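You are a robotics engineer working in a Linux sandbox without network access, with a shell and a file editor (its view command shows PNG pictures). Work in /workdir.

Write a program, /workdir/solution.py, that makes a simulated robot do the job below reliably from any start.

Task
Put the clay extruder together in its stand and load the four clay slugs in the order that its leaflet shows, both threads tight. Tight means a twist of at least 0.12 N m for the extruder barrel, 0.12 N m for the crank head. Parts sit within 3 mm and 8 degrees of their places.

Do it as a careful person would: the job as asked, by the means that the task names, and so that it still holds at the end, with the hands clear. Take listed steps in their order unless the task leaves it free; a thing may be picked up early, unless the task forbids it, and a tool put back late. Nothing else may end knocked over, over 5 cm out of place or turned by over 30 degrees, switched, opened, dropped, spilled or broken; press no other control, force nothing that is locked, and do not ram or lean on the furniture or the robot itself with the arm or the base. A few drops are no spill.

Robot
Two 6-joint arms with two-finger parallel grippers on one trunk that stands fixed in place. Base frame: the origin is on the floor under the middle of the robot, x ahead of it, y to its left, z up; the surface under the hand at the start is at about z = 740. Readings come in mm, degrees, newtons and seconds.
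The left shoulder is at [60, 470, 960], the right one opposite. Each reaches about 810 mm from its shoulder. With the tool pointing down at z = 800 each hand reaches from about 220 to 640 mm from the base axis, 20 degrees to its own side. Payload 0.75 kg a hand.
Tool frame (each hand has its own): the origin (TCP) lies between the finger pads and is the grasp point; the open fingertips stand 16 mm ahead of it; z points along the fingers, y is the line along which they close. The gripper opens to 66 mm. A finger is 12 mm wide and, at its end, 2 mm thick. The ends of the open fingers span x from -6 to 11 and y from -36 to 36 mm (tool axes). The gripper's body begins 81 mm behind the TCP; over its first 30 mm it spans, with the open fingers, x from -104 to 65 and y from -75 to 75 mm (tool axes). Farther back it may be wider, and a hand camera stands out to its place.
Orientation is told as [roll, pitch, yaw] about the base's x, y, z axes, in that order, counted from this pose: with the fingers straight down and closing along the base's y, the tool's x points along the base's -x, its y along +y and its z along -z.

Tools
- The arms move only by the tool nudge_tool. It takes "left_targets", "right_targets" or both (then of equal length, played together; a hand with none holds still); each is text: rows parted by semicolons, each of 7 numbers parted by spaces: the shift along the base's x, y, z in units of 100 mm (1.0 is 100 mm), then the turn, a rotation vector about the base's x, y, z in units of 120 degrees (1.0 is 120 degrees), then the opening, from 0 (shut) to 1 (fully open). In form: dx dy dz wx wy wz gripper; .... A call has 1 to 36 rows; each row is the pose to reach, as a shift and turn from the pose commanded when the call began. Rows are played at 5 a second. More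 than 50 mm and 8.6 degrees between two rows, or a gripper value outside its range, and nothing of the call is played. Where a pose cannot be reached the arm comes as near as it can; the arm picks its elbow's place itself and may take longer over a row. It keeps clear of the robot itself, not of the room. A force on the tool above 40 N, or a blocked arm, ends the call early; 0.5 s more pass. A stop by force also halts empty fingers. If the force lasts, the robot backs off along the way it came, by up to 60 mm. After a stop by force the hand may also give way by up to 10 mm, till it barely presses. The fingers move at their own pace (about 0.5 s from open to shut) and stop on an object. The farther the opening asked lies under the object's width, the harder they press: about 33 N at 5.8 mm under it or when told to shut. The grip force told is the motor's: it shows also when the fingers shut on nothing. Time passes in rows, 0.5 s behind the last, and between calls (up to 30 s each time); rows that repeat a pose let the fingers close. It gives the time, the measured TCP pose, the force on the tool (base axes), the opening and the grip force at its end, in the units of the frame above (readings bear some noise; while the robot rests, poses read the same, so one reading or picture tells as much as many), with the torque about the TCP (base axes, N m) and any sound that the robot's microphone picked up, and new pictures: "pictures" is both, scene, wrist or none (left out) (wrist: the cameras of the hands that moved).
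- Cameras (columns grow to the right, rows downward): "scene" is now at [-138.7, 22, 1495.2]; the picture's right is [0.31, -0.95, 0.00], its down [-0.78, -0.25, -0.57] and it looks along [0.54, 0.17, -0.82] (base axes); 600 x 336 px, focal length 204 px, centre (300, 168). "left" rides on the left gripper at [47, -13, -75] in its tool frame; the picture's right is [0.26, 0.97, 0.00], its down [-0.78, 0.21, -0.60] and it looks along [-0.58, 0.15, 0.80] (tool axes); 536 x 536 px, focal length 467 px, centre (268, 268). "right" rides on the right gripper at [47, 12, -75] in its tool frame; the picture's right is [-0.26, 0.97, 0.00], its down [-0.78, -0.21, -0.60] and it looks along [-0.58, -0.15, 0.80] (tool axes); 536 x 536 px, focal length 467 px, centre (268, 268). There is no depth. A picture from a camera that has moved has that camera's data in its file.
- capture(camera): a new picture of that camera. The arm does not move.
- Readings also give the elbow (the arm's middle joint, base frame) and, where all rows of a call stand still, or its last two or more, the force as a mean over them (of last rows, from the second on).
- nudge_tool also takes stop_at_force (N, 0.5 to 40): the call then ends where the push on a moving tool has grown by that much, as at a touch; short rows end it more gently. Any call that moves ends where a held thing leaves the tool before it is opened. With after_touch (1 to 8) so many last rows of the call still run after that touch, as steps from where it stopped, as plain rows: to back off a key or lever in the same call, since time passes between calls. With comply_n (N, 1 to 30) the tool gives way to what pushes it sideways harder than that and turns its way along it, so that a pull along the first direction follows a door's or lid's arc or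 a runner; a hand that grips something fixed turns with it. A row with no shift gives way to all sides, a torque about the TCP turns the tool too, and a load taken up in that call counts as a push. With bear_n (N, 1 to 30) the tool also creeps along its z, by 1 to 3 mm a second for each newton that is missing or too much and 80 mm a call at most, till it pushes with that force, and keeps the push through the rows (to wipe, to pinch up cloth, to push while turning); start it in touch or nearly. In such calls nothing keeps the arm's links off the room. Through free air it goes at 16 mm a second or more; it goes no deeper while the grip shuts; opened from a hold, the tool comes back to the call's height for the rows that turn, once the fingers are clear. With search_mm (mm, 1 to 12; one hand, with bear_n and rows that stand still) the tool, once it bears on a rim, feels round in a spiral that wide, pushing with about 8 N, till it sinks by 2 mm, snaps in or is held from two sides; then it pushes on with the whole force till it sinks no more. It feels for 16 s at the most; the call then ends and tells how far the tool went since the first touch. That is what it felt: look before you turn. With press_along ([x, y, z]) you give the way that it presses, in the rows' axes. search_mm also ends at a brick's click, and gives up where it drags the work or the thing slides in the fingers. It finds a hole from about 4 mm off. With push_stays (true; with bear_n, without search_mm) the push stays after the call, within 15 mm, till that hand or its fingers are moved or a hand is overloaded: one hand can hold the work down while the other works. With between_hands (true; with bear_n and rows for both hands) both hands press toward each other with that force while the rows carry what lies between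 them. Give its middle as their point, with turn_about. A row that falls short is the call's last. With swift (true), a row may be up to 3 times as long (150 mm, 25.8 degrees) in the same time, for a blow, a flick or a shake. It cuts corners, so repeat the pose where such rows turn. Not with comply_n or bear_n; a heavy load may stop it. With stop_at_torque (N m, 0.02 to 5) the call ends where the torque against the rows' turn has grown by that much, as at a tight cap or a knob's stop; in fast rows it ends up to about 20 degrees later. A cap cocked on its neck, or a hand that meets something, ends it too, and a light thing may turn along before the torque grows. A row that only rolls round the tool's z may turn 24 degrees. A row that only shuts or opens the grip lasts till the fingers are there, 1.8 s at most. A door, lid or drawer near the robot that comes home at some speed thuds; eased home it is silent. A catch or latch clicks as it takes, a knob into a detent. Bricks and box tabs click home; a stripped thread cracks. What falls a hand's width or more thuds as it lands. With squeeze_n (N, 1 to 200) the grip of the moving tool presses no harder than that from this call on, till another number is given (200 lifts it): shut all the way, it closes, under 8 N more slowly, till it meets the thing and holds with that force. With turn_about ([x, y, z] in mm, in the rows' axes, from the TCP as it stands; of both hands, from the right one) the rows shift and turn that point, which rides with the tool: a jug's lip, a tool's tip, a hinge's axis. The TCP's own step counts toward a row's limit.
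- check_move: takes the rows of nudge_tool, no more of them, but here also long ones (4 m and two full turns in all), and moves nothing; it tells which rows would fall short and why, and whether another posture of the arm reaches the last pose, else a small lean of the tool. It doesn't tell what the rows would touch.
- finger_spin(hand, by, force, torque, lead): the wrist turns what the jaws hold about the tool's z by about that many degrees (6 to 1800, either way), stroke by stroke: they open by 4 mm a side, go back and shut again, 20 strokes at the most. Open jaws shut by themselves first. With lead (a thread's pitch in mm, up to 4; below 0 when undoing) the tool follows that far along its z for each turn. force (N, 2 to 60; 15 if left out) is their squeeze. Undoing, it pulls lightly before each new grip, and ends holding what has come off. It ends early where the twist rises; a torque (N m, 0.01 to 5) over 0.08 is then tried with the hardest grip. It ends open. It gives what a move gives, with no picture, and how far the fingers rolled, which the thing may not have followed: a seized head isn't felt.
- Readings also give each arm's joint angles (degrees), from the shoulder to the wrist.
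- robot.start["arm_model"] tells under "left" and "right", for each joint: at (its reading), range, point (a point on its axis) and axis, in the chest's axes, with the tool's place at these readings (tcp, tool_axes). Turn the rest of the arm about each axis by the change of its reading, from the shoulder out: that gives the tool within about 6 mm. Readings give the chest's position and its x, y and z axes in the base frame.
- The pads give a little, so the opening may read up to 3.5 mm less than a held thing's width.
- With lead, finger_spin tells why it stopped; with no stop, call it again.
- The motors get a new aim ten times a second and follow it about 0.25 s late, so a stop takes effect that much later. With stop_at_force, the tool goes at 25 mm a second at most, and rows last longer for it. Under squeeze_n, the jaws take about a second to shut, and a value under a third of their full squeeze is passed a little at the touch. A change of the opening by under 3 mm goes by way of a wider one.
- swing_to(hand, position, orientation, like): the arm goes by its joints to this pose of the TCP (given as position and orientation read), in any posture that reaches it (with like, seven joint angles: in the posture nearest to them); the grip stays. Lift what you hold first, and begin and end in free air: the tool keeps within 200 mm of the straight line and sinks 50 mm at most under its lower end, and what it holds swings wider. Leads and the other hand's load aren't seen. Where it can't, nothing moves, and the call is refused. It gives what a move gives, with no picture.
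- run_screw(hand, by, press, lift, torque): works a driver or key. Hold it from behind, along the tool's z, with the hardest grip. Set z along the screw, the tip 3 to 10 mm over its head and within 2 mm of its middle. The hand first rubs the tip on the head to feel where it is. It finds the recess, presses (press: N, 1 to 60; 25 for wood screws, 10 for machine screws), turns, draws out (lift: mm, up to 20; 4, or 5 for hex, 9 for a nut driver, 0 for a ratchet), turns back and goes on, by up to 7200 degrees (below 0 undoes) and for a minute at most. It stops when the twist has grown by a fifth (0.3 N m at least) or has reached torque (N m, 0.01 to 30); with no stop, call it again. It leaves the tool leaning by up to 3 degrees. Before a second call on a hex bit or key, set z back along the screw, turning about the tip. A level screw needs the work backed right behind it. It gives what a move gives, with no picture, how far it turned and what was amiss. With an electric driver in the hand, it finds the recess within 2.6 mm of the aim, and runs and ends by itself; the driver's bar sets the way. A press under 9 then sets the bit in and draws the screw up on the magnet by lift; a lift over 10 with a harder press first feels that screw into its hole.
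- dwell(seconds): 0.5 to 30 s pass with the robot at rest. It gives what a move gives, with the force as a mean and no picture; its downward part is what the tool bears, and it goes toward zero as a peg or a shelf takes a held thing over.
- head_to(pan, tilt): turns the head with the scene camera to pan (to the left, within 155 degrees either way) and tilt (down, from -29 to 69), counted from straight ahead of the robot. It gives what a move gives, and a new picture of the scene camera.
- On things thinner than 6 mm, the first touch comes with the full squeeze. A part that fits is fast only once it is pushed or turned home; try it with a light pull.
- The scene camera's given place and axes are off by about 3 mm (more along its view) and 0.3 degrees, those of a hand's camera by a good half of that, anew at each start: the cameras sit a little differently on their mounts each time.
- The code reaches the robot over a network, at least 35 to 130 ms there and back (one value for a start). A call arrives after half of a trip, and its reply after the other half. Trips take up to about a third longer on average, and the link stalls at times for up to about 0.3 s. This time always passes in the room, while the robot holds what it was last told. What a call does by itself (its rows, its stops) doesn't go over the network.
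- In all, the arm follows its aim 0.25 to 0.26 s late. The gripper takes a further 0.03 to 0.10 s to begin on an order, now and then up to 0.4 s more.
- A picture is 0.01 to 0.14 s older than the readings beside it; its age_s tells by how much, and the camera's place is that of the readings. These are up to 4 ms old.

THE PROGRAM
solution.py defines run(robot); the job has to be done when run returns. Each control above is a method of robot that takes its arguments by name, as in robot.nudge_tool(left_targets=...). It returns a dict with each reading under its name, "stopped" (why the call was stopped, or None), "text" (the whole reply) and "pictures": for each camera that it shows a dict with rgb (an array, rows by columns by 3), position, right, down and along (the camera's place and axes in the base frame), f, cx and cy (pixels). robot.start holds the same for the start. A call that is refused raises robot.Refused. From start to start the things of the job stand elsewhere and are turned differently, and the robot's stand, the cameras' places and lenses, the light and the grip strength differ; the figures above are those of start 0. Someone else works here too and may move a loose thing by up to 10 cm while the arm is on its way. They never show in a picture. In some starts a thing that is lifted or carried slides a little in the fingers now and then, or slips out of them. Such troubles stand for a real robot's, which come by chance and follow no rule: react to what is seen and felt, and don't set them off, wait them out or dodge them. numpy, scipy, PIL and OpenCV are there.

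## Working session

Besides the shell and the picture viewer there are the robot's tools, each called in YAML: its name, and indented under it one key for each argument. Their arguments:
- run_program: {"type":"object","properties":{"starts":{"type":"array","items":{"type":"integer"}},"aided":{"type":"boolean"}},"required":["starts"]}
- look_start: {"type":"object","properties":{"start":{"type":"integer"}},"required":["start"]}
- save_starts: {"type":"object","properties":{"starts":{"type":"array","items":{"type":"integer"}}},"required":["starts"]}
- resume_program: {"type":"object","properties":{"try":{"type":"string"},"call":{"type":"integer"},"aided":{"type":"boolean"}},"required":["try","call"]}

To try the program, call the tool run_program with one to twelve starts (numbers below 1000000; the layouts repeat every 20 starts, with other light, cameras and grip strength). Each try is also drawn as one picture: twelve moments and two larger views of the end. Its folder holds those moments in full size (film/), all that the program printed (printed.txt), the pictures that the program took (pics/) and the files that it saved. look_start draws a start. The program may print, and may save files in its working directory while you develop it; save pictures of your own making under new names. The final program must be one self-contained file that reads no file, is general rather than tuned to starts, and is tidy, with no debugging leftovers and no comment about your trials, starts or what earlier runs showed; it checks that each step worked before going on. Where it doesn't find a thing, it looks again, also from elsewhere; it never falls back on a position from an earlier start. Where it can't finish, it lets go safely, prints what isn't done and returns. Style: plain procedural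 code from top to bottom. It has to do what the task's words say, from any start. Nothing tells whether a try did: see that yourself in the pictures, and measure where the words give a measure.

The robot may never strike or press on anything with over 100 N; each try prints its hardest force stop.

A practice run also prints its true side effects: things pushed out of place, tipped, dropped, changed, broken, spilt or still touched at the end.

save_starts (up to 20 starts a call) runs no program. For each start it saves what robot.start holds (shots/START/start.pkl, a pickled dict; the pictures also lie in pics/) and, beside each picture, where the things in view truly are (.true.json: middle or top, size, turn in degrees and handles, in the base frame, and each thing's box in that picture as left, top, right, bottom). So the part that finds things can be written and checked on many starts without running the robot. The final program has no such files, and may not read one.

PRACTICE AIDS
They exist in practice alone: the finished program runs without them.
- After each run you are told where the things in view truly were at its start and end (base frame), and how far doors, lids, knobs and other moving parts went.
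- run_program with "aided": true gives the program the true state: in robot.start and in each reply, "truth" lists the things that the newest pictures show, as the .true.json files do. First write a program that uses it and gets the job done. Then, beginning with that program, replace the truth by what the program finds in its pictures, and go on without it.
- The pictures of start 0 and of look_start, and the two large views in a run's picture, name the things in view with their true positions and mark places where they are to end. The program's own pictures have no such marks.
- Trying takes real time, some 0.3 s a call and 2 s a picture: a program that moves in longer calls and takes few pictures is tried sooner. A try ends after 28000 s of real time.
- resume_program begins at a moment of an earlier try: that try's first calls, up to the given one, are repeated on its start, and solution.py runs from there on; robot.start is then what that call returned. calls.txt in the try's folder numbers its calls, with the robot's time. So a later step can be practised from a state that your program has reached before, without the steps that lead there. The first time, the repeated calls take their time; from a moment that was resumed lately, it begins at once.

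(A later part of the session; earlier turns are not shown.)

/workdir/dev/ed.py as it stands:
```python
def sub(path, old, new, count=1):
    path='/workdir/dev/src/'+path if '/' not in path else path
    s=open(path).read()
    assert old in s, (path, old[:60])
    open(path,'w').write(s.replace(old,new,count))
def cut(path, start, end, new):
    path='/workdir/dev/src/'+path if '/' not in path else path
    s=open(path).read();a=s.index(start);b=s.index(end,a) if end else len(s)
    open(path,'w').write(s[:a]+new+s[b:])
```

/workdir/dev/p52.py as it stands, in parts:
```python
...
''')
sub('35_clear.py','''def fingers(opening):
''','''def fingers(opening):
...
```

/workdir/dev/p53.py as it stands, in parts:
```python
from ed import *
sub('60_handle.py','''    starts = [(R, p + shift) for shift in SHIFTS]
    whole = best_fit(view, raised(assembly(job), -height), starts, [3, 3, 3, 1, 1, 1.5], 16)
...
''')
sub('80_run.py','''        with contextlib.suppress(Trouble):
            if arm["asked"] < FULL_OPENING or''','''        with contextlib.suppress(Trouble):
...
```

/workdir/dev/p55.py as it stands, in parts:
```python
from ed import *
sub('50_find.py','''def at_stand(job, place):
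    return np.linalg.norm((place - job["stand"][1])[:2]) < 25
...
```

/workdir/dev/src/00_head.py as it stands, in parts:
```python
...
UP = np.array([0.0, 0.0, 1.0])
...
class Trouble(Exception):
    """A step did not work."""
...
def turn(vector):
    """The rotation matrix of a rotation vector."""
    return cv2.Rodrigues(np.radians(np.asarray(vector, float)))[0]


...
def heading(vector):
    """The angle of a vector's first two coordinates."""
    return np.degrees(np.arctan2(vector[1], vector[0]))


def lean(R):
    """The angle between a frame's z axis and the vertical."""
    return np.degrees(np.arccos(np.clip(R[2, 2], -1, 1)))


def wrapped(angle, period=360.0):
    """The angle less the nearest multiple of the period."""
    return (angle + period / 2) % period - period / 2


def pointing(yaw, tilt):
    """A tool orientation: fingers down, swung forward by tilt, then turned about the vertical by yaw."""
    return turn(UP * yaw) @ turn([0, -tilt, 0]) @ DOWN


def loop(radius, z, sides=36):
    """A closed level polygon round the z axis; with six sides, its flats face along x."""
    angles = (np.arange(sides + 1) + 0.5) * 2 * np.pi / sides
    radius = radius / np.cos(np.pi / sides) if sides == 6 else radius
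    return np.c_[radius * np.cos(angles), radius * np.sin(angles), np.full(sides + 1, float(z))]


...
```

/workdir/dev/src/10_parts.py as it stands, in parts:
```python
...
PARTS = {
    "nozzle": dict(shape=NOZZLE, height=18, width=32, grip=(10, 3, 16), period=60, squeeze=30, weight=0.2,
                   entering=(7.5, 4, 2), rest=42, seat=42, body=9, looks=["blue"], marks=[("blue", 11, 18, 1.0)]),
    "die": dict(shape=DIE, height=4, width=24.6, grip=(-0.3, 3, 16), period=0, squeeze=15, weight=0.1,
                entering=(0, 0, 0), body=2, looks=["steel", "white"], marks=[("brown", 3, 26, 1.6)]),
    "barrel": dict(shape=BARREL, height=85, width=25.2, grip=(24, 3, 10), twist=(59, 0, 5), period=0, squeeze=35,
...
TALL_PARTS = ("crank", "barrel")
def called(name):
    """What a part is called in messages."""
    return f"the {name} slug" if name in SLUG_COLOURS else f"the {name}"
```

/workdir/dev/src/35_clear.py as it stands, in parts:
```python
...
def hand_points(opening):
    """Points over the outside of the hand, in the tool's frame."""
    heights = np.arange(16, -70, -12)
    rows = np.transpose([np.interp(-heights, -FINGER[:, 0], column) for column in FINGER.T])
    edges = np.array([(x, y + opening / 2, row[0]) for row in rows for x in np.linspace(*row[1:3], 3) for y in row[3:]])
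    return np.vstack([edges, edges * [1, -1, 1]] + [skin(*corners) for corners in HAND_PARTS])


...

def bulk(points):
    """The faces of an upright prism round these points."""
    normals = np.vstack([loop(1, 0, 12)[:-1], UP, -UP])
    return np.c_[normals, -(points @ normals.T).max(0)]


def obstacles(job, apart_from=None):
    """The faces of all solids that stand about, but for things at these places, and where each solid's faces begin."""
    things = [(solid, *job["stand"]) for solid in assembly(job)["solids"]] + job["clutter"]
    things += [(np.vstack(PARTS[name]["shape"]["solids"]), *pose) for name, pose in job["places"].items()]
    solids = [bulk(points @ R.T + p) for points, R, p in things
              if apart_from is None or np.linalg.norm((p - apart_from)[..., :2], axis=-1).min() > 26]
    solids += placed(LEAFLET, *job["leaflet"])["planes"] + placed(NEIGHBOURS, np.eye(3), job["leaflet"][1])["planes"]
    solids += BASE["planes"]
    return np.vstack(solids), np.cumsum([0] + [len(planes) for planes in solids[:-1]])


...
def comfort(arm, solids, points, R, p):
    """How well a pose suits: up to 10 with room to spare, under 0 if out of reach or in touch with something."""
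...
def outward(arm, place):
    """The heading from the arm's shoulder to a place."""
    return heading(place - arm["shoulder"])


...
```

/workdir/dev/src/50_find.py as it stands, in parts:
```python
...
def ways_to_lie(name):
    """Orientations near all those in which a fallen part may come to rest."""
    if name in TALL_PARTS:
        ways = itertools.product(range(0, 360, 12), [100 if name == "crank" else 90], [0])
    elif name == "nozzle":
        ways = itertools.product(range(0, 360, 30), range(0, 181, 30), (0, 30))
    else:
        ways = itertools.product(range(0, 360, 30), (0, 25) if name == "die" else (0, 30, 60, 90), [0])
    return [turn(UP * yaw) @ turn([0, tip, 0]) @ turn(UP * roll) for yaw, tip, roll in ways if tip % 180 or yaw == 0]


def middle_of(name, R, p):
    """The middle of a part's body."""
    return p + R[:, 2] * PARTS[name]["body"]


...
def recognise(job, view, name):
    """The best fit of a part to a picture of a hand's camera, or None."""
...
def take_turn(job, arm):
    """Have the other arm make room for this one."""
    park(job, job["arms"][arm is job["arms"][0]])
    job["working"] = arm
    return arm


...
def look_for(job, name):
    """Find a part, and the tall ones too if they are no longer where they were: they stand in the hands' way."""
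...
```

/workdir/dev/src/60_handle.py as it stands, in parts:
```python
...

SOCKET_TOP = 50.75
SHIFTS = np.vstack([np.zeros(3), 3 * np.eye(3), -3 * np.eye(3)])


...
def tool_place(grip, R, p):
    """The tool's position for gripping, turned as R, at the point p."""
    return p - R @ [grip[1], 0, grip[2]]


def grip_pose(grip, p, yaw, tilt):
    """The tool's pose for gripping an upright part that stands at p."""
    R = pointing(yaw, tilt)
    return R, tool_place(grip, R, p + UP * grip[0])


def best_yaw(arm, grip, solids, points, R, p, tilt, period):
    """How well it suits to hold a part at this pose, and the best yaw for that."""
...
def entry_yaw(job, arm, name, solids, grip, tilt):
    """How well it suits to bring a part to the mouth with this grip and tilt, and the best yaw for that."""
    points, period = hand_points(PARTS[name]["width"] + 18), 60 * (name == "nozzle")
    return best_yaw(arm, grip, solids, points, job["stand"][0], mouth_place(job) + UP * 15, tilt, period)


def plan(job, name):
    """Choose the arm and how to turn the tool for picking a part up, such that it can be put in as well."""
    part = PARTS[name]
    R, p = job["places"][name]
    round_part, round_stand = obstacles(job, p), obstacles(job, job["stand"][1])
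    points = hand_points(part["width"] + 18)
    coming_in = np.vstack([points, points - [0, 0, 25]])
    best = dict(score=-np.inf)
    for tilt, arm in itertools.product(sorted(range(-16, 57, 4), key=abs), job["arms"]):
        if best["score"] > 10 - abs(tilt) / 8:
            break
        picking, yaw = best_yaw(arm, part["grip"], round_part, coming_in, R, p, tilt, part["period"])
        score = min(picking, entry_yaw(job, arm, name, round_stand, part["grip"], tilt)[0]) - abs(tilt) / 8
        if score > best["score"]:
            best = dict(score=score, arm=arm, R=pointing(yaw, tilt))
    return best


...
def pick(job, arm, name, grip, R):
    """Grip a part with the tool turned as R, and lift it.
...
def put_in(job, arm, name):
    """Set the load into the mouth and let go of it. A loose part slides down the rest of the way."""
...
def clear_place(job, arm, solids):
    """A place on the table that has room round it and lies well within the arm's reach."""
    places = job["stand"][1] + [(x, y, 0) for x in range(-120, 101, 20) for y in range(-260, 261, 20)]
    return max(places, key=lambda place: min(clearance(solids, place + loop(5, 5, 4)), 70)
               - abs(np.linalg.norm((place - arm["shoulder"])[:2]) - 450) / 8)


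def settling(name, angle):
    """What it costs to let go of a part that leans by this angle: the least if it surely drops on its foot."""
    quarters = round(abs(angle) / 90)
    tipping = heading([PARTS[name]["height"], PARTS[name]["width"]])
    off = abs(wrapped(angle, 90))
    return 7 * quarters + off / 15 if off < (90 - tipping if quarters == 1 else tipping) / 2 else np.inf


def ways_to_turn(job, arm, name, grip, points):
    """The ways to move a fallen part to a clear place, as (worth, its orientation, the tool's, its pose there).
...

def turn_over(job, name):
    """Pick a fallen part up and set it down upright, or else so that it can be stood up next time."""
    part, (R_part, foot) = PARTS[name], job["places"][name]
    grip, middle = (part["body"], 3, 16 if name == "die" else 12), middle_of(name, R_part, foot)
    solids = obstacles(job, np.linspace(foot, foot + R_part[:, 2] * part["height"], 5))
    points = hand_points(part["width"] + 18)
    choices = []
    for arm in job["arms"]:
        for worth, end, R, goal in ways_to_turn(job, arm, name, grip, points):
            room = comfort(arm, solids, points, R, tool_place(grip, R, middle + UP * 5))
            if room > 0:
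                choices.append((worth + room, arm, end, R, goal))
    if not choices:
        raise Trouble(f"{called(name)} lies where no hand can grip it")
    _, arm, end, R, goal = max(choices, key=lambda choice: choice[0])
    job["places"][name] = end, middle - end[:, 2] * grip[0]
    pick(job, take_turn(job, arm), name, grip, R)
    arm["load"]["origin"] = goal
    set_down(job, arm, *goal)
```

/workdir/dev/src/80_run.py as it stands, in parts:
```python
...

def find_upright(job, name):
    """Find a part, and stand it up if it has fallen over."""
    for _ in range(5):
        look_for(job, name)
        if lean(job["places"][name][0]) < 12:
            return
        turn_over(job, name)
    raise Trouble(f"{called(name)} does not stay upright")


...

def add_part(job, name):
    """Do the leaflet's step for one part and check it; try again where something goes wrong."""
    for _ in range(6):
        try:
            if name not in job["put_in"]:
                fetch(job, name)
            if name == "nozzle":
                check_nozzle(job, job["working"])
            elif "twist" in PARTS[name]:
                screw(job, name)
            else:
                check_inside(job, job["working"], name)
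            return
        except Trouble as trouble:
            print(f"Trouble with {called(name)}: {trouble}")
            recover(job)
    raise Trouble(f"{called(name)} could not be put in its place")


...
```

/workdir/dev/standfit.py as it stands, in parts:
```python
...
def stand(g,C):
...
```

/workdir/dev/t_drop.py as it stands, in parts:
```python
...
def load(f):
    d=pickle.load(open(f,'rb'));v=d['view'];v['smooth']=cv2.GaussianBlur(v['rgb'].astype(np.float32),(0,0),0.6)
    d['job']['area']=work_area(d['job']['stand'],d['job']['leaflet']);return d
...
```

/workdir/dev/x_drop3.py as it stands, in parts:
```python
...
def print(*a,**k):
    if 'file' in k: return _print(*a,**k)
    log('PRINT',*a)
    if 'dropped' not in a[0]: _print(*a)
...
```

```bash
cd /workdir && grep -c DROP runs/045*/log.txt; awk '$1>=195 && $1<=232' runs/045_start323/log.txt | grep -v "fit fit_part\|fit fallen" | cut -c1-250 | head -50
```

```text
runs/045_start321/log.txt:8
runs/045_start323/log.txt:4
runs/045_start326/log.txt:7
runs/045_start328/log.txt:6
runs/045_start333/log.txt:4
runs/045_start336/log.txt:8
 195  430.2   steer 2.5 4 9.9,-5.4,-11.7/0.5 1.0,-0.7,-0.2/0.5 | lead [-0.   0.1 -0.1  0.2 -0.1 -0.1]
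 197  433.4   steer 1.1 1.3 5.9,-3.4,-5.9/0.5 1.1,0.1,-1.3/0.1 0.2,0.5,0.9/0.1 | lead [ 0.   0.2 -0.2 -0.1 -0.   0.2]
 198  435.3   fingers 0 -> 17.5 13.4
 199  437.3 put_in  left white
 200  438.1   fit measure_load share 0.70 n 65 p [ 4.6  0.  12.1] r [ -32.  -125.1   15. ] sd [0.3 0.2 0.6 0.6 0.6 0.6] from [ 3.1  0.  15.3]
 201  441.7 TEXT nudge_tool heard: thud
 202  442.5 DROP white row 12 of 24 [552.7  14.  944.6]
 202  442.5 line_up TROUBLE dropped
 202  442.5 put_in TROUBLE dropped
 202  442.5 PRINT Trouble with the white slug: dropped
 202  442.5 recover 
 202  442.5 note_loss  left
 204  445.6   fingers 66.0 -> 66.0 0.1
 205  448.6   rise 70 [-0.9  0.2 73.4]
 206  454.2   travel left 6s miss [0.7 0.2 1.9]
 207  455.3 TRUTH white n207 [541.0, -51.0, 747.0] tilt 0
 207  455.3 locate   white
 207  455.3 look_at  right [542.  -46.  747.5] 270 0.00
 208  460.5   travel right 5s miss [ 1.7  0.3 -1.6]
 209  461.3 RECOG white 0.79 [540.6 -45.5 747.6] | in view
 209  461.3   plan  white -> {score=-2.95 arm=right R=R[-16.4 163.2   2.3]}
 209  461.3 pick  right white (8 3 16) R[-16.4 163.2   2.3]
 210  467.9   travel right 7s miss [ -5.1  -1.7 -14.1]
 213  472.9   steer 2.5 4 -1.3,-1.6,-26.0/1.6 -8.2,-5.6,-25.9/3.4 -7.4,-4.0,-25.8/2.7 | lead [ 0.2  1.5  0.7 -0.1 -0.1 -0.4]
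 213  472.9 pick TROUBLE something is in the right hand's way
 213  472.9 PRINT Trouble with the white slug: something is in the right hand's way
 213  472.9 recover 
 215  475.7   fingers 66.0 -> 66.3 0.1
 216  478.7   rise 70 [-3.4 -3.1 55.4]
 217  484.6   travel right 6s miss [ 1.1 -1.   1. ]
 218  485.6 TRUTH white n218 [541.0, -51.0, 747.0] tilt 0
 218  485.6 locate   white
 218  485.6 look_at  right [542.  -46.  747.5] 270 0.00
 219  490.7   travel right 5s miss [ 0.   1.2 -0.2]
 220  491.4 RECOG white 0.73 [540.7 -45.7 747.5] | in view
 220  491.4 look_at  right [540.7 -45.7 747.5] 270 0.00
 221  494.4   travel right 3s miss [0.4 0.1 0.5]
 222  495.1 RECOG white 0.78 [541.2 -45.6 746.9] | in view
 222  495.1   plan  white -> {score=-3.17 arm=right R=R[-16.3 163.3   2.3]}
 222  495.1 pick  right white (8 3 16) R[-16.3 163.3   2.3]
 223  501.9   travel right 7s miss [ -8.2  -2.6 -14. ]
 226  506.8   steer 2.5 4 -4.7,-2.4,-25.5/2.0 -8.1,-4.6,-26.8/3.4 -7.9,-4.4,-26.7/2.9 | lead [ 0.2  1.8  0.3 -0.1  0.2 -0.4]
 226  506.8 pick TROUBLE something is in the right hand's way
 226  506.8 PRINT Trouble with the white slug: something is in the right hand's way
 226  506.8 recover 
 228  509.5   fingers 66.0 -> 66.3 0.1
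 229  512.5   rise 70 [-4.8 -2.1 49.7]
 230  518.4   travel right 6s miss [-0.6  0.5  0. ]
 231  519.5 TRUTH white n231 [541.0, -51.0, 747.0] tilt 0
 231  519.5 locate   white
```

```bash
cd /workdir && awk '$1>=360 && $1<=395' runs/045_start326/log.txt | grep -v "fit fit_part\|fit fallen" | cut -c1-250 | head -40; echo; awk '$1>=170 && $1<=205' runs/045_start336/log.txt | grep -v "fit fit_part\|fit fallen" | cut -c1-250 | head -45
```

```text
 360  830.6   steer 1.1 1.3 4.1,0.5,-6.8/0.2 0.1,0.1,0.0/0.2 | lead [ 0.   0.  -0.  -0.2 -0.   0.2]
 361  832.5   fingers 0 -> 17.6 19.0
 362  834.5 put_in  right piston
 363  835.3   fit measure_load share 0.99 n 90 p [ 3.5  0.2 16.1] r [   5.2 -152.8   -0.7] sd [0.2 0.1 0.3 0.5 0.4 0.7] from [ 3.  -0.  16.3]
 364  838.7 TEXT nudge_tool heard: thud
 365  839.5 DROP piston row 11 of 26 [435.5 -86.9 952.3]
 365  839.5 line_up TROUBLE dropped
 365  839.5 put_in TROUBLE dropped
 365  839.5 PRINT Trouble with the piston: dropped
 365  839.5 recover 
 365  839.5 note_loss  right
 367  842.5   fingers 66.0 -> 65.7 0.1
 368  845.6   rise 70 [-1.8 -0.3 70.7]
 369  850.4   travel right 5s miss [ 0.5  0.2 -0.7]
 370  851.5 TRUTH piston n370 [473.0, -51.0, 748.0] tilt 0
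 370  851.5 locate   piston
 370  851.5 look_at  right [466. -56. 748.] 270 0.00
 371  856.4   travel right 5s miss [-0.3 -0.4  1. ]
 372  857.2 RECOG piston 0.92 [472.4 -48.5 748.8] | in view
 372  857.2   plan  piston -> {score=-2.89 arm=left R=R[ 70.2 145.5 -12.4]}
 373  862.7   travel right 6s miss [ 0.4 -0.3 -1.7]
 373  862.7 pick  left piston (8.50 3 16) R[ 70.2 145.5 -12.4]
 374  870.3   travel left 8s miss [ -1.4   6.3 -18.8]
 377  875.6   steer 2.5 4 2.0,2.3,-31.3/3.0 -3.9,10.2,-32.3/3.6 -3.6,9.2,-31.8/3.8 | lead [ 0.3  2.   0.5 -0.5  0.1 -0.8]
 377  875.6 pick TROUBLE something is in the left hand's way
 377  875.6 PRINT Trouble with the piston: something is in the left hand's way
 377  875.6 recover 
 379  878.5   fingers 66.0 -> 65.9 0.0
 380  881.5   rise 70 [-2.6  6.  40. ]
 381  888.2   travel left 7s miss [0.6 0.9 1.6]
 382  889.3 TRUTH piston n382 [473.0, -51.0, 748.0] tilt 0
 382  889.3 locate   piston
 382  889.3 look_at  right [466. -56. 748.] 270 0.00
 383  894.1   travel right 5s miss [-2.1 -0.3  1. ]
 384  894.9 RECOG piston 0.90 [472.6 -48.5 748.7] | in view
 384  894.9   plan  piston -> {score=-2.99 arm=left R=R[ 70.2 145.5 -12.4]}
 385  900.3   travel right 5s miss [ 0.7 -0.4 -0.9]
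 385  900.3 pick  left piston (8.50 3 16) R[ 70.2 145.5 -12.4]
 386  908.0   travel left 8s miss [ -1.5   6.  -19.2]
 390  916.0   steer 2.5 4 1.6,2.2,-31.5/2.7 -4.4,10.4,-32.3/3.7 -3.9,8.5,-31.9/3.4 -3.9,8.5,-31.8/3.4 | lead [ 0.4  3.   0.8 -0.6 -0.1 -1.2]

 170  404.1   steer 2.5 4 7.4,-0.4,-11.4/0.1 0.5,0.1,0.7/0.2 | lead [ 0.   0.1 -0.1  0.1  0.   0. ]
 176  413.8   steer 1.1 1.3 3.6,-0.9,-6.6/0.2 -0.6,0.1,-2.6/0.1 0.5,-1.3,4.2/0.1 0.1,-1.4,2.2/0.3 -0.4,-0.8,1.6/0.1 -1.4,-0.3,-2.2/0.3 0.1,-0.1,0.6/0.4 | lead [ 0.1  0.2 -0.3  0.1 -0.1  0.1]
 177  415.8   fingers 0 -> 17.8 10.8
 178  417.9 put_in  left purple
 179  418.7   fit measure_load share 0.99 n 85 p [ 2.3  0.1 16. ] r [ -26.4 -155.8    5.3] sd [0.2 0.1 0.4 0.6 0.5 0.7] from [ 2.9  0.  15.8]
 180  422.4 TEXT nudge_tool heard: thud
 181  423.2 DROP purple row 10 of 22 [568.7  52.6 955.3]
 181  423.2 line_up TROUBLE dropped
 181  423.2 put_in TROUBLE dropped
 181  423.2 PRINT Trouble with the purple slug: dropped
 181  423.2 recover 
 181  423.2 note_loss  left
 183  426.3   fingers 66.0 -> 65.7 0.1
 184  429.4   rise 70 [ 0.9  1.  67.8]
 185  434.8   travel left 5s miss [0.1 0.1 0.2]
 186  435.9 TRUTH purple n186 [617.0, 16.0, 747.0] tilt 0
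 186  435.9 locate   purple
 186  435.9 look_at  left [612.   10.  747.5] 270 0.00
 187  441.2   travel left 5s miss [ 0.7 -1.1 -0. ]
 188  442.0 RECOG purple 0.94 [619.8   9.5 746.6] | in view
 188  442.0   plan  purple -> {score=-6.28 arm=left R=R[ 46.4 129.4 -18.7]}
 188  442.0 pick  left purple (8 3 16) R[ 46.4 129.4 -18.7]
 189  447.9   travel left 6s miss [-0.1 -0.2 -2.3]
 192  452.4   steer 2.5 4 8.7,-3.4,-12.9/0.2 -2.4,1.5,-11.2/0.6 -3.8,1.6,-11.6/0.9 | lead [-0.   0.7  0.1  0.2 -0.2 -0.1]
 192  452.4 pick TROUBLE something is in the left hand's way
 192  452.4 PRINT Trouble with the purple slug: something is in the left hand's way
 192  452.4 recover 
 194  455.2   fingers 66.0 -> 65.8 0.0
 195  458.2   rise 70 [ 0.3  2.5 62.5]
 196  464.6   travel left 6s miss [ 0.1 -0.7  0.2]
 197  465.7 TRUTH purple n197 [617.0, 16.0, 747.0] tilt 0
 197  465.7 locate   purple
 197  465.7 look_at  left [610.   10.  747.5] 270 0.00
 198  470.9   travel left 5s miss [-0.8 -0.1  2.2]
 199  471.7 RECOG purple 0.98 [619.2   9.9 746.8] | in view
 199  471.7   plan  purple -> {score=-6.06 arm=left R=R[ 46.4 129.4 -18.7]}
 199  471.7 pick  left purple (8 3 16) R[ 46.4 129.4 -18.7]
 200  477.6   travel left 6s miss [-1.6 -0.8 -2.1]
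 204  483.5   steer 2.5 4 8.8,-5.2,-11.9/0.5 -2.8,1.1,-11.2/0.9 -4.4,1.2,-10.0/0.9 -5.1,0.5,-9.5/1.0 | lead [-0.1  0.9  0.2  0.3  0.1 -0.2]
 204  483.5 pick TROUBLE something is in the left hand's way
 204  483.5 PRINT Trouble with the purple slug: something is in the left hand's way
 204  483.5 recover 
```

```bash
cd /workdir && grep -h " plan  " runs/03[1-6]*/log.txt runs/04[013]*/log.txt | grep -oE "plan  [a-z]+ -> \{score=[-0-9.]+" | sed 's/-> {score=//' | sort -k3 -n | awk 'NR<=25{printf "%s:%s ",$2,$3} END{print NR}'; cat > dev/an64.py <<'E'
import sys,glob,pickle,cv2,numpy as np
np.set_printoptions(precision=1,suppress=True,linewidth=200)
for f in sorted(glob.glob('dev/src/*.py')): exec(open(f).read())
for d,n in (('323',209),('326',372),('336',188)):
    D=pickle.load(open('runs/045_start%s/drops/%04d.pkl'%(d,n),'rb'));job,name,fit=D['job'],D['name'],D['fit']
    job['places'][name]=fit['R'],fit['p'];print(d,name,fit['p'],'leaflet',job['leaflet'][1],'places',{k:v[1] for k,v in job['places'].items()})
    part,(R_part,foot)=PARTS[name],job['places'][name]
    grip, middle = (part["body"], 3, 16 if name == "die" else 12), middle_of(name, R_part, foot)
    solids = obstacles(job, np.linspace(foot, foot + R_part[:, 2] * part["height"], 5));points = hand_points(part["width"] + 18)
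    for arm in job['arms']:
        ch=[]
        for worth, end, R, goal in ways_to_turn(job, arm, name, grip, points):
            room = comfort(arm, solids, points, R, tool_place(grip, R, middle + UP * 5))
            room2 = comfort(arm, solids, np.vstack([points,points-[0,0,25]]), R, tool_place(grip, R, middle + UP * 5))
            ch.append((round(worth+room,1),round(room,1),round(room2,1),round(heading(R[:,1])-90-outward(arm,foot))%360,round(180-lean(R)),goal[1]))
        ch.sort(key=lambda c:-c[0]);print(arm['side'],ch[:3],'best room',max(c[1] for c in ch))
E
python3 dev/an64.py
```

```text
crank:-9.35 die:-5.87 purple:-3.48 white:-3.21 white:-2.88 white:-2.63 black:-1.07 die:-0.92 die:-0.41 nozzle:-0.27 nozzle:-0.13 nozzle:0.07 nozzle:0.28 nozzle:0.36 crank:0.57 nozzle:0.76 nozzle:0.85 purple:1.30 purple:1.51 piston:1.71 nozzle:1.84 black:1.97 black:1.99 purple:2.01 piston:2.12 319
323 white [540.6 -45.5 740.1] leaflet [671.1 -54.2 739.1] places {'crank': array([453.3, 147.8, 738.9]), 'white': array([540.6, -45.5, 740.1])}
left [(np.float64(5.4), np.float64(-0.9), np.float64(-0.9), 167, 35, array([355.3, 170.1, 739.8])), (np.float64(5.4), np.float64(-0.9), np.float64(-0.9), 357, 35, array([355.3, 170.1, 739.8])), (np.float64(5.3), np.float64(-0.6), np.float64(-0.6), 157, 40, array([355.3, 170.1, 739.8]))] best room -0.3
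right [(np.float64(6.9), np.float64(-0.1), np.float64(-0.1), 19, 15, array([ 495.3, -229.9,  739.8])), (np.float64(6.7), np.float64(-0.0), np.float64(-0.0), 319, 20, array([ 495.3, -229.9,  739.8])), (np.float64(6.5), np.float64(-0.5), np.float64(-0.5), 149, 15, array([ 495.3, -229.9,  739.8]))] best room -0.0
326 piston [472.4 -48.5 740.8] leaflet [667.1  -7.8 736.6] places {'crank': array([436.4, 181. , 738.3]), 'piston': array([472.4, -48.5, 740.8])}
left [(np.float64(5.9), np.float64(-0.5), np.float64(-0.5), 162, 20, array([534.1, 257.9, 739.7])), (np.float64(5.7), np.float64(-0.8), np.float64(-0.8), 172, 20, array([534.1, 257.9, 739.7])), (np.float64(5.6), np.float64(-0.5), np.float64(-0.5), 32, 25, array([534.1, 257.9, 739.7]))] best room -0.0
right [(np.float64(6.9), np.float64(-0.1), np.float64(-0.1), 104, 5, array([ 354.1, -122.1,  739.7])), (np.float64(6.9), np.float64(-0.0), np.float64(-0.0), 94, 10, array([ 354.1, -122.1,  739.7])), (np.float64(6.8), np.float64(-0.2), np.float64(-0.2), 254, 5, array([ 354.1, -122.1,  739.7]))] best room -0.0
336 purple [619.8   9.5 739.1] leaflet [636.9  32.9 737.4] places {'crank': array([376.7, 325.9, 739.8]), 'purple': array([619.8,   9.5, 739.1])}
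left [(np.float64(5.2), np.float64(-0.4), np.float64(-0.4), 349, 50, array([459.2, 263.8, 739.9])), (np.float64(5.1), np.float64(-0.9), np.float64(-0.9), 359, 45, array([459.2, 263.8, 739.9])), (np.float64(4.6), np.float64(-0.9), np.float64(-0.9), 189, 45, array([459.2, 263.8, 739.9]))] best room -0.4
right [(np.float64(2.9), np.float64(-2.6), np.float64(-2.6), 359, 50, array([359.2, -56.2, 739.9])), (np.float64(2.0), np.float64(-3.0), np.float64(-3.0), 189, 50, array([359.2, -56.2, 739.9])), (np.float64(2.0), np.float64(-3.5), np.float64(-3.5), 9, 50, array([359.2, -56.2, 739.9]))] best room -2.6grep: runs/03[1-6]*/log.txt: No such file or directory
```

```bash
cd /workdir && awk '$1>=445' runs/045_start326/log.txt | grep -E "DROP|TRUTH|RECOG|PRINT|look_at" | cut -c1-150 | head -24; echo; awk '$1>=415' runs/045_start336/log.txt | grep -E "DROP|TRUTH|PRINT|turn_over|set_down| pick |STOP|fingers 0" | cut -c1-190 | head -70
```

```text
 445 1071.7 DROP crank row 15 of 32 [464.6 118.6 949.4]
 445 1071.7 PRINT Trouble with the crank: dropped
 450 1083.4 TRUTH crank n450 [520.0, 143.0, 767.0] tilt 73
 450 1083.4 look_at  left [484.  132.  779.5] 270 0.00
 452 1088.5 RECOG crank None | in view
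 452 1088.5 look_at  left [462.5 118.4 779.5] 270 0.00
 454 1093.6 RECOG crank None | in view
 454 1093.6 look_at  left [490.  132.  779.5] 270 0.00
 456 1099.0 RECOG crank None | in view
 456 1099.0 look_at  left [474.1  37.9 885.2] 200
 458 1104.3 look_at  left [474.1  37.9 793.5] 270 0.00
 460 1109.1 RECOG crank None | in view
 460 1109.1 look_at  left [205.   37.9 779.5] 270 -70.00
 462 1116.5 RECOG crank None | in view
 462 1116.5 look_at  left [205.  187.9 779.5] 270 -70.00
 464 1122.0 RECOG crank None | in view
 465 1130.0 look_at  right [ 205.  -112.1  779.5] 270 70.00
 467 1136.9 RECOG crank None | in view
 468 1144.9 look_at  left [205.  337.9 779.5] 270 -70.00
 470 1151.6 RECOG crank None | in view
 471 1157.9 look_at  right [ 205.  -262.1  779.5] 270 70.00
 473 1164.4 RECOG crank None | in view
 474 1170.2 look_at  left [394.6  37.9 779.5] 270 0.00
 476 1175.7 RECOG crank 0.76 [496.1 143.8 749.4] | in view

 418  974.4 DROP crank row 23 of 31 [495.   77.7 946.4]
 418  974.4 PRINT Trouble with the crank: dropped
 427  996.6 PRINT Trouble with the crank: the crank doesn't show in the stand
 429 1003.9 TRUTH crank n429 [575.0, 103.0, 753.0] tilt 100
 431 1009.6 turn_over  crank
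 431 1009.6 pick  left crank (9 3 12) R[ 138.4 -105.2   13. ]
 436 1025.3   fingers 0 -> 32.8 30.5
 437 1027.3 set_down  left R[-112.    27.2  112. ] [459.2 263.8 739.9]
 449 1060.1 TRUTH crank n449 [426.0, 280.0, 753.0] tilt 100
 451 1064.5 turn_over  crank
 451 1064.5 pick  left crank (9 3 12) R[ 43.2 171.7  -7.9]
 457 1077.9   fingers 0 -> 32.7 30.6
 458 1080.0 set_down  left R[-118.2   17.6  118.2] [539.2 323.8 739.9]
 470 1107.9 TRUTH crank n470 [501.0, 335.0, 753.0] tilt 100
 472 1112.2 turn_over  crank
 472 1112.2 pick  left crank (9 3 12) R[ 26.  174.2   1.3]
 478 1125.2   fingers 0 -> 32.8 31.1
 479 1127.2 set_down  left R[-109.    31.5  109. ] [419.2 243.8 739.9]
 491 1155.2 TRUTH crank n491 [387.0, 261.0, 753.0] tilt 100
 493 1159.5 turn_over  crank
 493 1159.5 pick  left crank (9 3 12) R[ 49.  168.6   2.9]
 498 1171.6   fingers 0 -> 33.1 31.2
 499 1173.6 set_down  left R[-116.    21.2  116. ] [499.2 303.8 739.9]
 511 1201.2 TRUTH crank n511 [459.0, 318.0, 753.0] tilt 100
 513 1205.5 turn_over  crank
 513 1205.5 pick  left crank (9 3 12) R[ 34.4 172.3   3.2]
 521 1221.7   fingers 0 -> 32.7 30.7
 522 1223.7 set_down  left R[-105.6   36.   105.6] [379.2 223.8 739.9]
 532 1246.8 PRINT Trouble with the crank: the crank does not stay upright
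 534 1251.7 TRUTH crank n534 [347.0, 244.0, 753.0] tilt 100
 536 1256.3 turn_over  crank
 536 1256.3 pick  left crank (9 3 12) R[ 55.1 166.5   2.6]
 541 1268.5   fingers 0 -> 33.1 30.5
 542 1270.7 set_down  left R[-114.1   24.2  114.1] [479.2 283.8 739.9]
 554 1296.9 TRUTH crank n554 [443.0, 297.0, 753.0] tilt 100
 556 1301.3 turn_over  crank
 556 1301.3 pick  left crank (9 3 12) R[ 37.4 171.7   2.8]
 561 1313.1   fingers 0 -> 32.6 31.3
 562 1315.2 set_down  left R[-101.7   40.8  101.7] [359.2 183.8 739.9]
 574 1342.6 TRUTH crank n574 [332.0, 206.0, 753.0] tilt 100
 580 1359.4 turn_over  crank
 580 1359.4 pick  left crank (9 3 12) R[ 66.8 164.7  -8.4]
 590 1379.8   fingers 0 -> 32.8 31.3
 591 1381.8 set_down  left R[-112.    27.2  112. ] [459.2 263.8 739.9]
 603 1408.4 TRUTH crank n603 [424.0, 280.0, 753.0] tilt 100
 605 1412.7 turn_over  crank
 605 1412.7 pick  left crank (9 3 12) R[ 40.9 171.   -2.6]
 614 1431.4   fingers 0 -> 32.8 30.7
 615 1433.4 set_down  left R[-118.2   17.6  118.2] [539.2 323.8 739.9]
 627 1461.1 TRUTH crank n627 [502.0, 335.0, 753.0] tilt 100
```

```bash
cd /workdir && cat > dev/an65.py <<'E'
import sys,glob,pickle,cv2,numpy as np
np.set_printoptions(precision=1,suppress=True,linewidth=200)
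for f in sorted(glob.glob('dev/src/*.py')): exec(open(f).read())
for d,n in (('336',431),('336',451),('336',472),('336',493),('336',513)):
    D=pickle.load(open('runs/045_start%s/drops/%04d.pkl'%(d,n),'rb'));job,name,fit=D['job'],D['name'],D['fit']
    job['places'][name]=fit['R'],fit['p'];print(d,name,fit['p'],'lean',lean(fit['R']).round(),'hd',heading(fit['R'][:,2]).round(),'roll',fit['R'][2].round(2))
    part,(R_part,foot)=PARTS[name],job['places'][name]
    grip, middle = (part["body"], 3, 16 if name == "die" else 12), middle_of(name, R_part, foot)
    solids = obstacles(job, np.linspace(foot, foot + R_part[:, 2] * part["height"], 5));points = hand_points(part["width"] + 18)
    for arm in job['arms']:
        ch={}
        for worth, end, R, goal in ways_to_turn(job, arm, name, grip, points):
            room = comfort(arm, solids, points, R, tool_place(grip, R, middle + UP * 5))
            q=round(lean(goal[0])/90)
            if room>-3: ch.setdefault(q,[]).append('%.1f room %.1f yaw %d tilt %d endlean %d'%(worth+room,room,round(heading(R[:,1])-90-outward(arm,foot))%360,round(180-lean(R)),lean(goal[0])))
        for q,L in ch.items(): print('  ',arm['side'],q,sorted(L,key=lambda s:-float(s.split()[0]))[:3])
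E
python3 dev/an65.py; grep -hE "turn_over|set_down|RESULT (crank|barrel)|TRUTH (crank|barrel)" runs/045_start3{21,28,33}/log.txt | cut -c1-120 | head -60; python3 - <<'E'
import pickle,cv2,numpy as np
T=[]
for d,n in (('326',452),('326',454),('326',476),('336',451)):
    D=pickle.load(open('/workdir/runs/045_start%s/drops/%04d.pkl'%(d,n),'rb'));v=D['view'];im=v['rgb'][::-1,::-1,::-1];T.append((255*(im/255.)**.75).astype(np.uint8))
cv2.imwrite('/workdir/view/tmp.png',cv2.resize(np.hstack(T),None,fx=.75,fy=.75,interpolation=cv2.INTER_AREA))
E
```

```text
336 crank [568.2 138.1 761.3] lean 100.0 hd -74.0 roll [-1.   0.  -0.2]
   left 1 ['2.2 room 2.3 yaw 139 tilt 10 endlean 89', '2.0 room 2.3 yaw 319 tilt 10 endlean 89', '1.9 room 2.0 yaw 139 tilt 15 endlean 89']
336 crank [467.5 261.2 758.8] lean 99.0 hd 152.0 roll [-1.   0.1 -0.1]
   left 1 ['10.0 room 10.0 yaw 359 tilt 4 endlean 90', '10.0 room 10.0 yaw 359 tilt 6 endlean 90', '10.0 room 10.0 yaw 359 tilt 10 endlean 90']
336 crank [545.5 321.6 759.6] lean 99.0 hd 163.0 roll [-1.  -0.  -0.1]
   left 1 ['10.0 room 10.0 yaw 0 tilt 6 endlean 90', '10.0 room 10.0 yaw 0 tilt 2 endlean 90', '10.0 room 10.0 yaw 0 tilt 4 endlean 90']
336 crank [426.9 239.9 759.2] lean 99.0 hd 147.0 roll [-1.  -0.1 -0.1]
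   left 1 ['10.0 room 10.0 yaw 0 tilt 7 endlean 90', '10.0 room 10.0 yaw 0 tilt 3 endlean 90', '10.0 room 10.0 yaw 0 tilt 5 endlean 90']
336 crank [502.1 301.8 758.8] lean 99.0 hd 157.0 roll [-1.  -0.1 -0.1]
   left 1 ['10.0 room 10.0 yaw 358 tilt 7 endlean 90', '10.0 room 10.0 yaw 358 tilt 3 endlean 90', '10.0 room 10.0 yaw 358 tilt 5 endlean 90']
 155  354.1 TRUTH barrel n155 [256.0, 106.0, 783.0] tilt 0
 188  425.8 RESULT barrel ok
 294  653.0 turn_over  pink
 300  665.7 set_down  right R[-13.7  10.6 103.9] [ 363.2 -171.1  740.2]
 398  934.0 turn_over  black
 400  941.8 turn_over TROUBLE the black slug is no longer where it was
 414  988.8 turn_over  black
 416  996.7 turn_over TROUBLE the black slug is no longer where it was
 422 1014.8 turn_over  black
 424 1022.0 turn_over TROUBLE the black slug is no longer where it was
 430 1039.3 turn_over  black
 432 1047.2 turn_over TROUBLE the black slug is no longer where it was
 438 1064.9 turn_over  black
 440 1072.5 turn_over TROUBLE the black slug is no longer where it was
 522 1240.2 TRUTH crank n522 [515.0, 132.0, 779.0] tilt 0
 566 1324.6 RESULT crank ok
 145  310.4 RESULT barrel ok
 178  386.5 turn_over  purple
 193  417.5 set_down  right R[  2.2   9.8 -24.9] [ 392.1 -237.1  739.7]
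 432  975.3 TRUTH crank n432 [426.0, 118.0, 779.0] tilt 0
 461 1035.9 RESULT crank ok
 132  307.6 TRUTH barrel n132 [528.0, -11.0, 783.0] tilt 0
 165  376.0 RESULT barrel ok
 243  537.2 turn_over  pink
 249  551.5 set_down  right R[-30.8   0.7 174.9] [ 364.5 -137.6  739.8]
 385  841.0 RESULT crank ok
```

View /workdir/view/tmp.png

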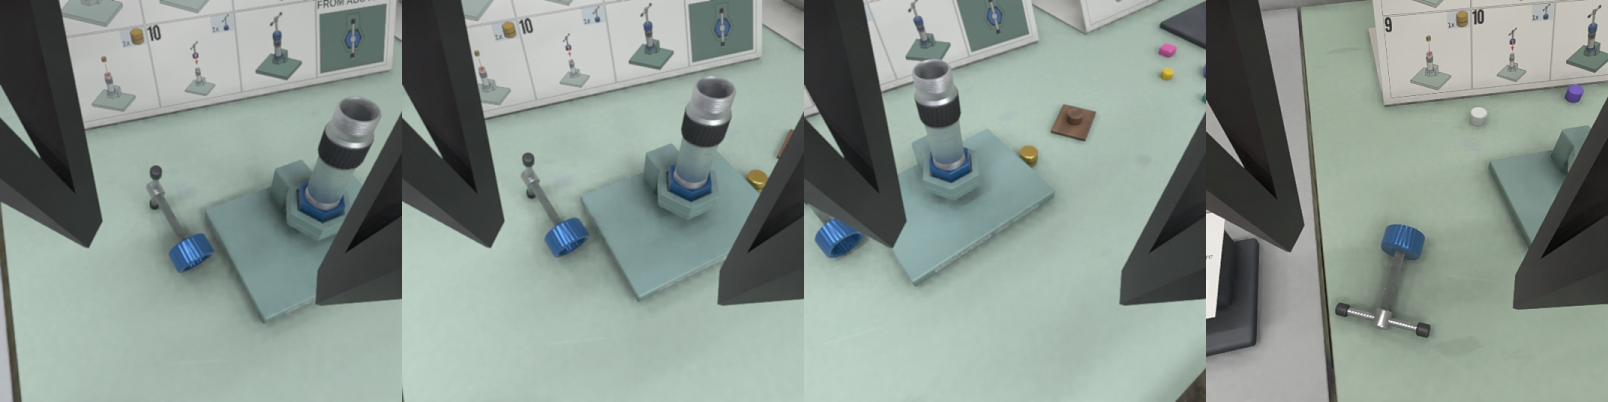

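```bash
cd /workdir && cat > dev/an66.py <<'E'
import sys,glob,pickle,cv2,numpy as np
np.set_printoptions(precision=1,suppress=True,linewidth=200)
for f in sorted(glob.glob('dev/src/*.py')): exec(open(f).read())
D=pickle.load(open('runs/045_start336/drops/0451.pkl','rb'));job=D['job'];job['places']={};job['clutter']=[c for c in job['clutter'] if len(c[0])<30]
for arm in job['arms']:
  for name,tip,roll,hz in (('crank',100,0,17),('crank',73,90,17),('barrel',92,0,15),('nozzle',90,0,16),('pink',90,0,9)):
    part=PARTS[name];place=clear_place(job,arm,obstacles(job));out=[]
    for hd in range(0,360,30):
        R_part=turn(UP*(outward(arm,place)+hd))@turn([0,tip,0])@turn(UP*roll);foot=place+UP*hz-R_part[:,2]*part['body']
        job['places']={name:(R_part,foot)}
        grip, middle = (part["body"], 3, 12), middle_of(name, R_part, foot)
        solids = obstacles(job, np.linspace(foot, foot + R_part[:, 2] * part["height"], 5));points = hand_points(part["width"] + 18)
        b=(-9,0)
        for worth, end, R, goal in ways_to_turn(job, arm, name, grip, points):
            if lean(goal[0])>45: continue
            room = comfort(arm, solids, points, R, tool_place(grip, R, middle + UP * 5))
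            if room>0: b=max(b,(worth+room,room))
        out.append('%5.1f'%b[0] if b[0]>-9 else '   - ');job['places']={}
    print(arm['side'],name,tip,place,' '.join(out))
  for name in ('crank',):
    part=PARTS[name];grip=(9,3,12);points = hand_points(part["width"] + 18);solids=obstacles(job)
    print([(t,*np.round(best_yaw(arm, grip, solids, points, np.eye(3), place, t, 0)-np.array([0,outward(arm,place)]))) for t in range(-50,81,10)])
E
python3 dev/an66.py | sed 's/np.float64//g'
```

```text
left crank 100 [459.2 263.8 739.9]   5.6   9.1  10.4    -     -     -     -     -   13.2  11.1    -    9.1
left crank 73 [459.2 263.8 739.9]  16.1  16.1  16.2  15.5  15.5  14.9    -   12.0  16.0  16.0  16.3  16.1
left barrel 92 [459.2 263.8 739.9]  15.8  15.8  15.7  15.5  15.7  15.4    -   15.4  16.3  16.2  15.9  15.8
left nozzle 90 [459.2 263.8 739.9]  14.8  15.2  15.2  14.4  14.4  14.2   4.2  14.3  15.9  15.6  15.1  15.1
left pink 90 [459.2 263.8 739.9]  14.9  15.2  15.9  15.5  15.1  15.2  14.9  15.2  15.9  15.5  15.1  15.2
[(-50, (-2.0), (50.0)), (-40, (8.0), (-100.0)), (-30, (10.0), (30.0)), (-20, (10.0), (0.0)), (-10, (10.0), (0.0)), (0, (10.0), (0.0)), (10, (10.0), (0.0)), (20, (10.0), (40.0)), (30, (9.0), (50.0)), (40, (9.0), (50.0)), (50, (8.0), (60.0)), (60, (-4.0), (60.0)), (70, (-1.0), (-60.0)), (80, (-2.0), (90.0))]
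right crank 100 [ 399.2 -176.2  739.9]    -    9.3  10.5  15.2  14.2    -     -     -   14.8  15.3  12.7   8.5
right crank 73 [ 399.2 -176.2  739.9]  16.0  16.0  16.4  16.4  16.2  13.2    -   13.2  16.4  16.4  16.4  16.0
right barrel 92 [ 399.2 -176.2  739.9]  15.7  15.9  16.1  16.1  16.1   8.4    -    8.4  16.1  16.1  16.1  15.9
right nozzle 90 [ 399.2 -176.2  739.9]  14.7  15.0  15.6  16.0  15.7  13.0   4.0  13.2  15.7  16.0  15.6  15.0
right pink 90 [ 399.2 -176.2  739.9]  14.7  15.0  15.7  15.7  15.7  15.0  14.7  15.0  15.7  15.7  15.7  15.0
[(-50, (-2.0), (50.0)), (-40, (8.0), (60.0)), (-30, (10.0), (30.0)), (-20, (10.0), (0.0)), (-10, (10.0), (0.0)), (0, (10.0), (0.0)), (10, (10.0), (0.0)), (20, (10.0), (40.0)), (30, (9.0), (50.0)), (40, (9.0), (50.0)), (50, (8.0), (60.0)), (60, (-4.0), (-60.0)), (70, (-1.0), (60.0)), (80, (-2.0), (-90.0))]
```

```bash
cd /workdir/dev && cp -r src src_v5 && cat > p56.py <<'E'
from ed import *
sub('35_clear.py','''def bulk(points):
    """The faces of an upright prism round these points."""
    normals = np.vstack([loop(1, 0, 12)[:-1], UP, -UP])
''','''def bulk(points, yaw):
    """The faces of an upright prism round these points, one of which looks this way."""
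    normals = np.vstack([loop(1, 0, 12)[:-1] @ turn(UP * (yaw + 15)).T, UP, -UP])
''')
sub('35_clear.py','solids = [bulk(points @ R.T + p) for points, R, p in things','solids = [bulk(points @ R.T + p, heading(R[:, 0])) for points, R, p in things')
sub('50_find.py','''    if name in TALL_PARTS:
        ways = itertools.product(range(0, 360, 12), [100 if name == "crank" else 90], [0])
    elif''','''    if name in TALL_PARTS:
        rests = [(100, 0), (73, 90)] if name == "crank" else [(90, 0)]
        ways = [(yaw, *rest) for yaw in range(0, 360, 12) for rest in rests]
    elif''')
sub('60_handle.py','''        score = min(picking, entry_yaw(job, arm, name, round_stand, part["grip"], tilt)[0]) - abs(tilt) / 8
        if score > best["score"]:
            best = dict(score=score, arm=arm, R=pointing(yaw, tilt))
''','''        room = min(picking, entry_yaw(job, arm, name, round_stand, part["grip"], tilt)[0])
        if room - abs(tilt) / 8 > best["score"]:
            best = dict(score=room - abs(tilt) / 8, room=room, arm=arm, R=pointing(yaw, tilt))
''')
cut('60_handle.py','def settling(name, angle):','def turn_over(job, name):','''def settling(name, angle, swing):
    """What it costs to let go of a part that leans by this angle, in a direction so far from straight outward.

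    The cost is least if it surely drops on its foot. Lying, it is stood up most easily if it points away from the arm.
    """
    quarters = round(abs(angle) / 90)
    tipping = heading([PARTS[name]["height"], PARTS[name]["width"]])
    off = abs(wrapped(angle, 90))
    if off >= (90 - tipping if quarters == 1 else tipping) / 2:
        return np.inf
    return 10 * quarters + off / 15 - 3 * np.sin(np.radians(angle)) * np.cos(np.radians(swing))


def ways_to_turn(job, arm, name, grip, points):
    """The ways to move a part to a clear place, as (worth, its orientation, the tool's, its pose there).

    Gripped by its sides, it can be tipped up. Gripped by its ends, it can only be laid down more handily.
    """
    part, R_part, solids = PARTS[name], job["places"][name][0], obstacles(job)
    place = clear_place(job, arm, solids)
    middle = outward(arm, place)
    settings = [(comfort(arm, solids, points, *grip_pose(grip, place, middle + swing, tilt)) - abs(swing) / 90, swing, tilt)
                for swing in range(-120, 121, 20) for tilt in range(-50, 81, 5)]
    crosswise = pointing(best_yaw(arm, grip, solids, points, turn(UP * middle), place, 0, 180)[1], 0)
    ends = [R_part] if "seat" in part else [R_part, R_part @ turn([180, 0, 0])]
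    ways = []
    for tilt in range(-180, 180, 5):
        endings = [(room / 2 - settling(name, wrapped(tilt - last), swing) + np.cos(np.radians(last)), swing, last)
                   for room, swing, last in settings if room > 0]
        worth, swing, last = max(endings, default=(-np.inf, 0, 0))
        ways += [(worth, end, end @ pointing(yaw, tilt), pointing(middle + swing, last))
                 for end in ends for yaw in range(0, 360, 30 if part["period"] else 10)]
        ways += [(-15, R_part, R_part @ turn([side, 0, 0]) @ pointing(0, tilt), crosswise)
                 for side in (90, -90) if name not in TALL_PARTS]
    return [(worth - R[2, 2], end, R, (R_there @ R.T @ end, place)) for worth, end, R, R_there in ways
            if worth > -np.inf and R[2, 2] < -0.55 and abs(R[2, 1]) < 0.15]


''')
sub('60_handle.py','''    """Pick a fallen part up and set it down upright, or else so that it can be stood up next time."""''','''    """Pick a part up and set it on a clear place: upright, or else so that it can be stood up next time."""''')
sub('60_handle.py','''            if room > 0:
                choices''','''            if room > TOUCHING:
                choices''')
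sub('60_handle.py','''    job["places"][name] = end, middle - end[:, 2] * grip[0]
''','''    job["places"][name] = end, middle - end[:, 2] * grip[0]
    job["fallen"].add(name)
''')
sub('60_handle.py','SOCKET_TOP = 50.75\n','SOCKET_TOP = 50.75\nTOUCHING = -1.5  # the least room, as `comfort` tells it, with which a grip is still tried\n')
cut('80_run.py','def find_upright(job, name):','def add_part(job, name):','''def find_and_plan(job, name):
    """Find a part and plan how to take it. One that has fallen over or is hemmed in is first set on a clear place."""
    for _ in range(5):
        look_for(job, name)
        choice = lean(job["places"][name][0]) < 12 and plan(job, name)
        if choice and choice["room"] > TOUCHING:
            return choice
        turn_over(job, name)
    raise Trouble(f"{called(name)} cannot be set up for gripping")


def fetch(job, name):
    """Find a part, pick it up and put it into the stand."""
    choice = find_and_plan(job, name)
    arm = take_turn(job, choice["arm"])
    pick(job, arm, name, PARTS[name]["grip"], choice["R"])
    put_in(job, arm, name)


''')
E
python3 p56.py && cd .. && awk 'length>120' dev/src/*.py; cat > dev/an67.py <<'E'
import sys,glob,pickle,cv2,time,re,os,numpy as np
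np.set_printoptions(precision=1,suppress=True,linewidth=200)
for f in sorted(glob.glob('dev/src/*.py')): exec(open(f).read())
def show(job,name):
    part,(R_part,foot)=PARTS[name],job['places'][name];t=time.time()
    grip, middle = (part["body"], 3, 16 if name == "die" else 12), middle_of(name, R_part, foot)
    solids = obstacles(job, np.linspace(foot, foot + R_part[:, 2] * part["height"], 5));points = hand_points(part["width"] + 18);ch=[]
    for arm in job['arms']:
        for worth, end, R, goal in ways_to_turn(job, arm, name, grip, points):
            room = comfort(arm, solids, points, R, tool_place(grip, R, middle + UP * 5))
            if room>TOUCHING: ch.append((worth+room,'%s room %.1f yaw %d tilt %d endlean %d endhd %d'%(arm['side'],room,wrapped(heading(R[:,1])-90-outward(arm,foot)),round(180-lean(R)),lean(goal[0]),wrapped(heading(goal[0][:,2])-outward(arm,goal[1]))),goal))
    b=max(ch,key=lambda c:c[0],default=None);print('    turn',b and b[:2],'%.1fs'%(time.time()-t));return b
for d,n in (('323',209),('326',372),('336',188),('336',431),('336',451),('336',472),('336',493),('326',452),('326',454)):
    D=pickle.load(open('runs/045_start%s/drops/%04d.pkl'%(d,n),'rb'));job,name,fit=D['job'],D['name'],D['fit']
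    if not fit:
        v=D['view'];v['smooth']=cv2.GaussianBlur(v['rgb'].astype(np.float32),(0,0),0.6);fit=recognise(job,v,name)
    job['places'][name]=fit['R'],fit['p'];print(d,name,fit['p'],'share %.2f lean %.0f'%(fit['share'],lean(fit['R'])))
    if lean(fit['R'])<12: c=plan(job,name);print('    plan',c['arm']['side'],'room %.1f tilt %.0f'%(c['room'],180-lean(c['R'])))
    b=show(job,name)
    if b and lean(b[2][0])>45:
        R=turn(UP*heading(b[2][0][:,2]))@turn([0,100,0]);job['places'][name]=R,b[2][1]+UP*17-R[:,2]*9;show(job,name)
E
python3 dev/an67.py | sed 's/np.float64//g'
```

```text
    settings = [(comfort(arm, solids, points, *grip_pose(grip, place, middle + swing, tilt)) - abs(swing) / 90, swing, tilt)
323 white [540.6 -45.5 740.1] share 0.79 lean 0
    plan right room -0.9 tilt 16
    turn ((6.853620330314543), 'right room -0.1 yaw 18 tilt 15 endlean 0 endhd -129') 1.4s
326 piston [472.4 -48.5 740.8] share 0.92 lean 0
    plan right room 3.3 tilt 24
    turn ((11.302674708399774), 'right room 4.3 yaw -135 tilt 5 endlean 0 endhd 43') 1.6s
336 purple [619.8   9.5 739.1] share 0.94 lean 0
    plan left room -0.8 tilt 44
    turn ((4.957866198918721), 'left room -0.4 yaw -10 tilt 50 endlean 10 endhd 80') 1.3s
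336 crank [568.2 138.1 761.3] share 0.73 lean 100
    turn ((1.5083187033542353), 'left room 2.3 yaw -41 tilt 10 endlean 99 endhd 0') 0.8s
    turn ((9.99238939618349), 'left room 10.0 yaw 0 tilt 5 endlean 90 endhd 0') 0.9s
336 crank [467.5 261.2 758.8] share 0.80 lean 99
    turn ((7.824416533945264), 'left room 10.0 yaw -1 tilt 6 endlean 90 endhd -60') 0.6s
    turn ((9.99238939618349), 'left room 10.0 yaw -60 tilt 5 endlean 90 endhd 0') 0.8s
336 crank [545.5 321.6 759.6] share 0.84 lean 99
    turn ((7.827085687158771), 'left room 10.0 yaw 0 tilt 4 endlean 90 endhd -59') 0.7s
    turn ((12.898212375359279), 'left room 8.4 yaw -61 tilt 40 endlean 10 endhd 100') 0.8s
336 crank [426.9 239.9 759.2] share 0.82 lean 99
    turn ((7.8259880945368785), 'left room 10.0 yaw 0 tilt 5 endlean 90 endhd -60') 0.8s
    turn ((12.47003018685645), 'left room 7.9 yaw -60 tilt 40 endlean 10 endhd 100') 0.9s
326 crank [479.9 140.1 753.9] share 0.84 lean 74
    turn ((7.1348875287870195), 'left room 1.8 yaw 45 tilt 14 endlean 9 endhd 60') 0.7s
326 crank [480.  140.2 753.9] share 0.89 lean 74
    turn ((7.156407585585586), 'left room 1.9 yaw 45 tilt 14 endlean 10 endhd 60') 0.7s
```

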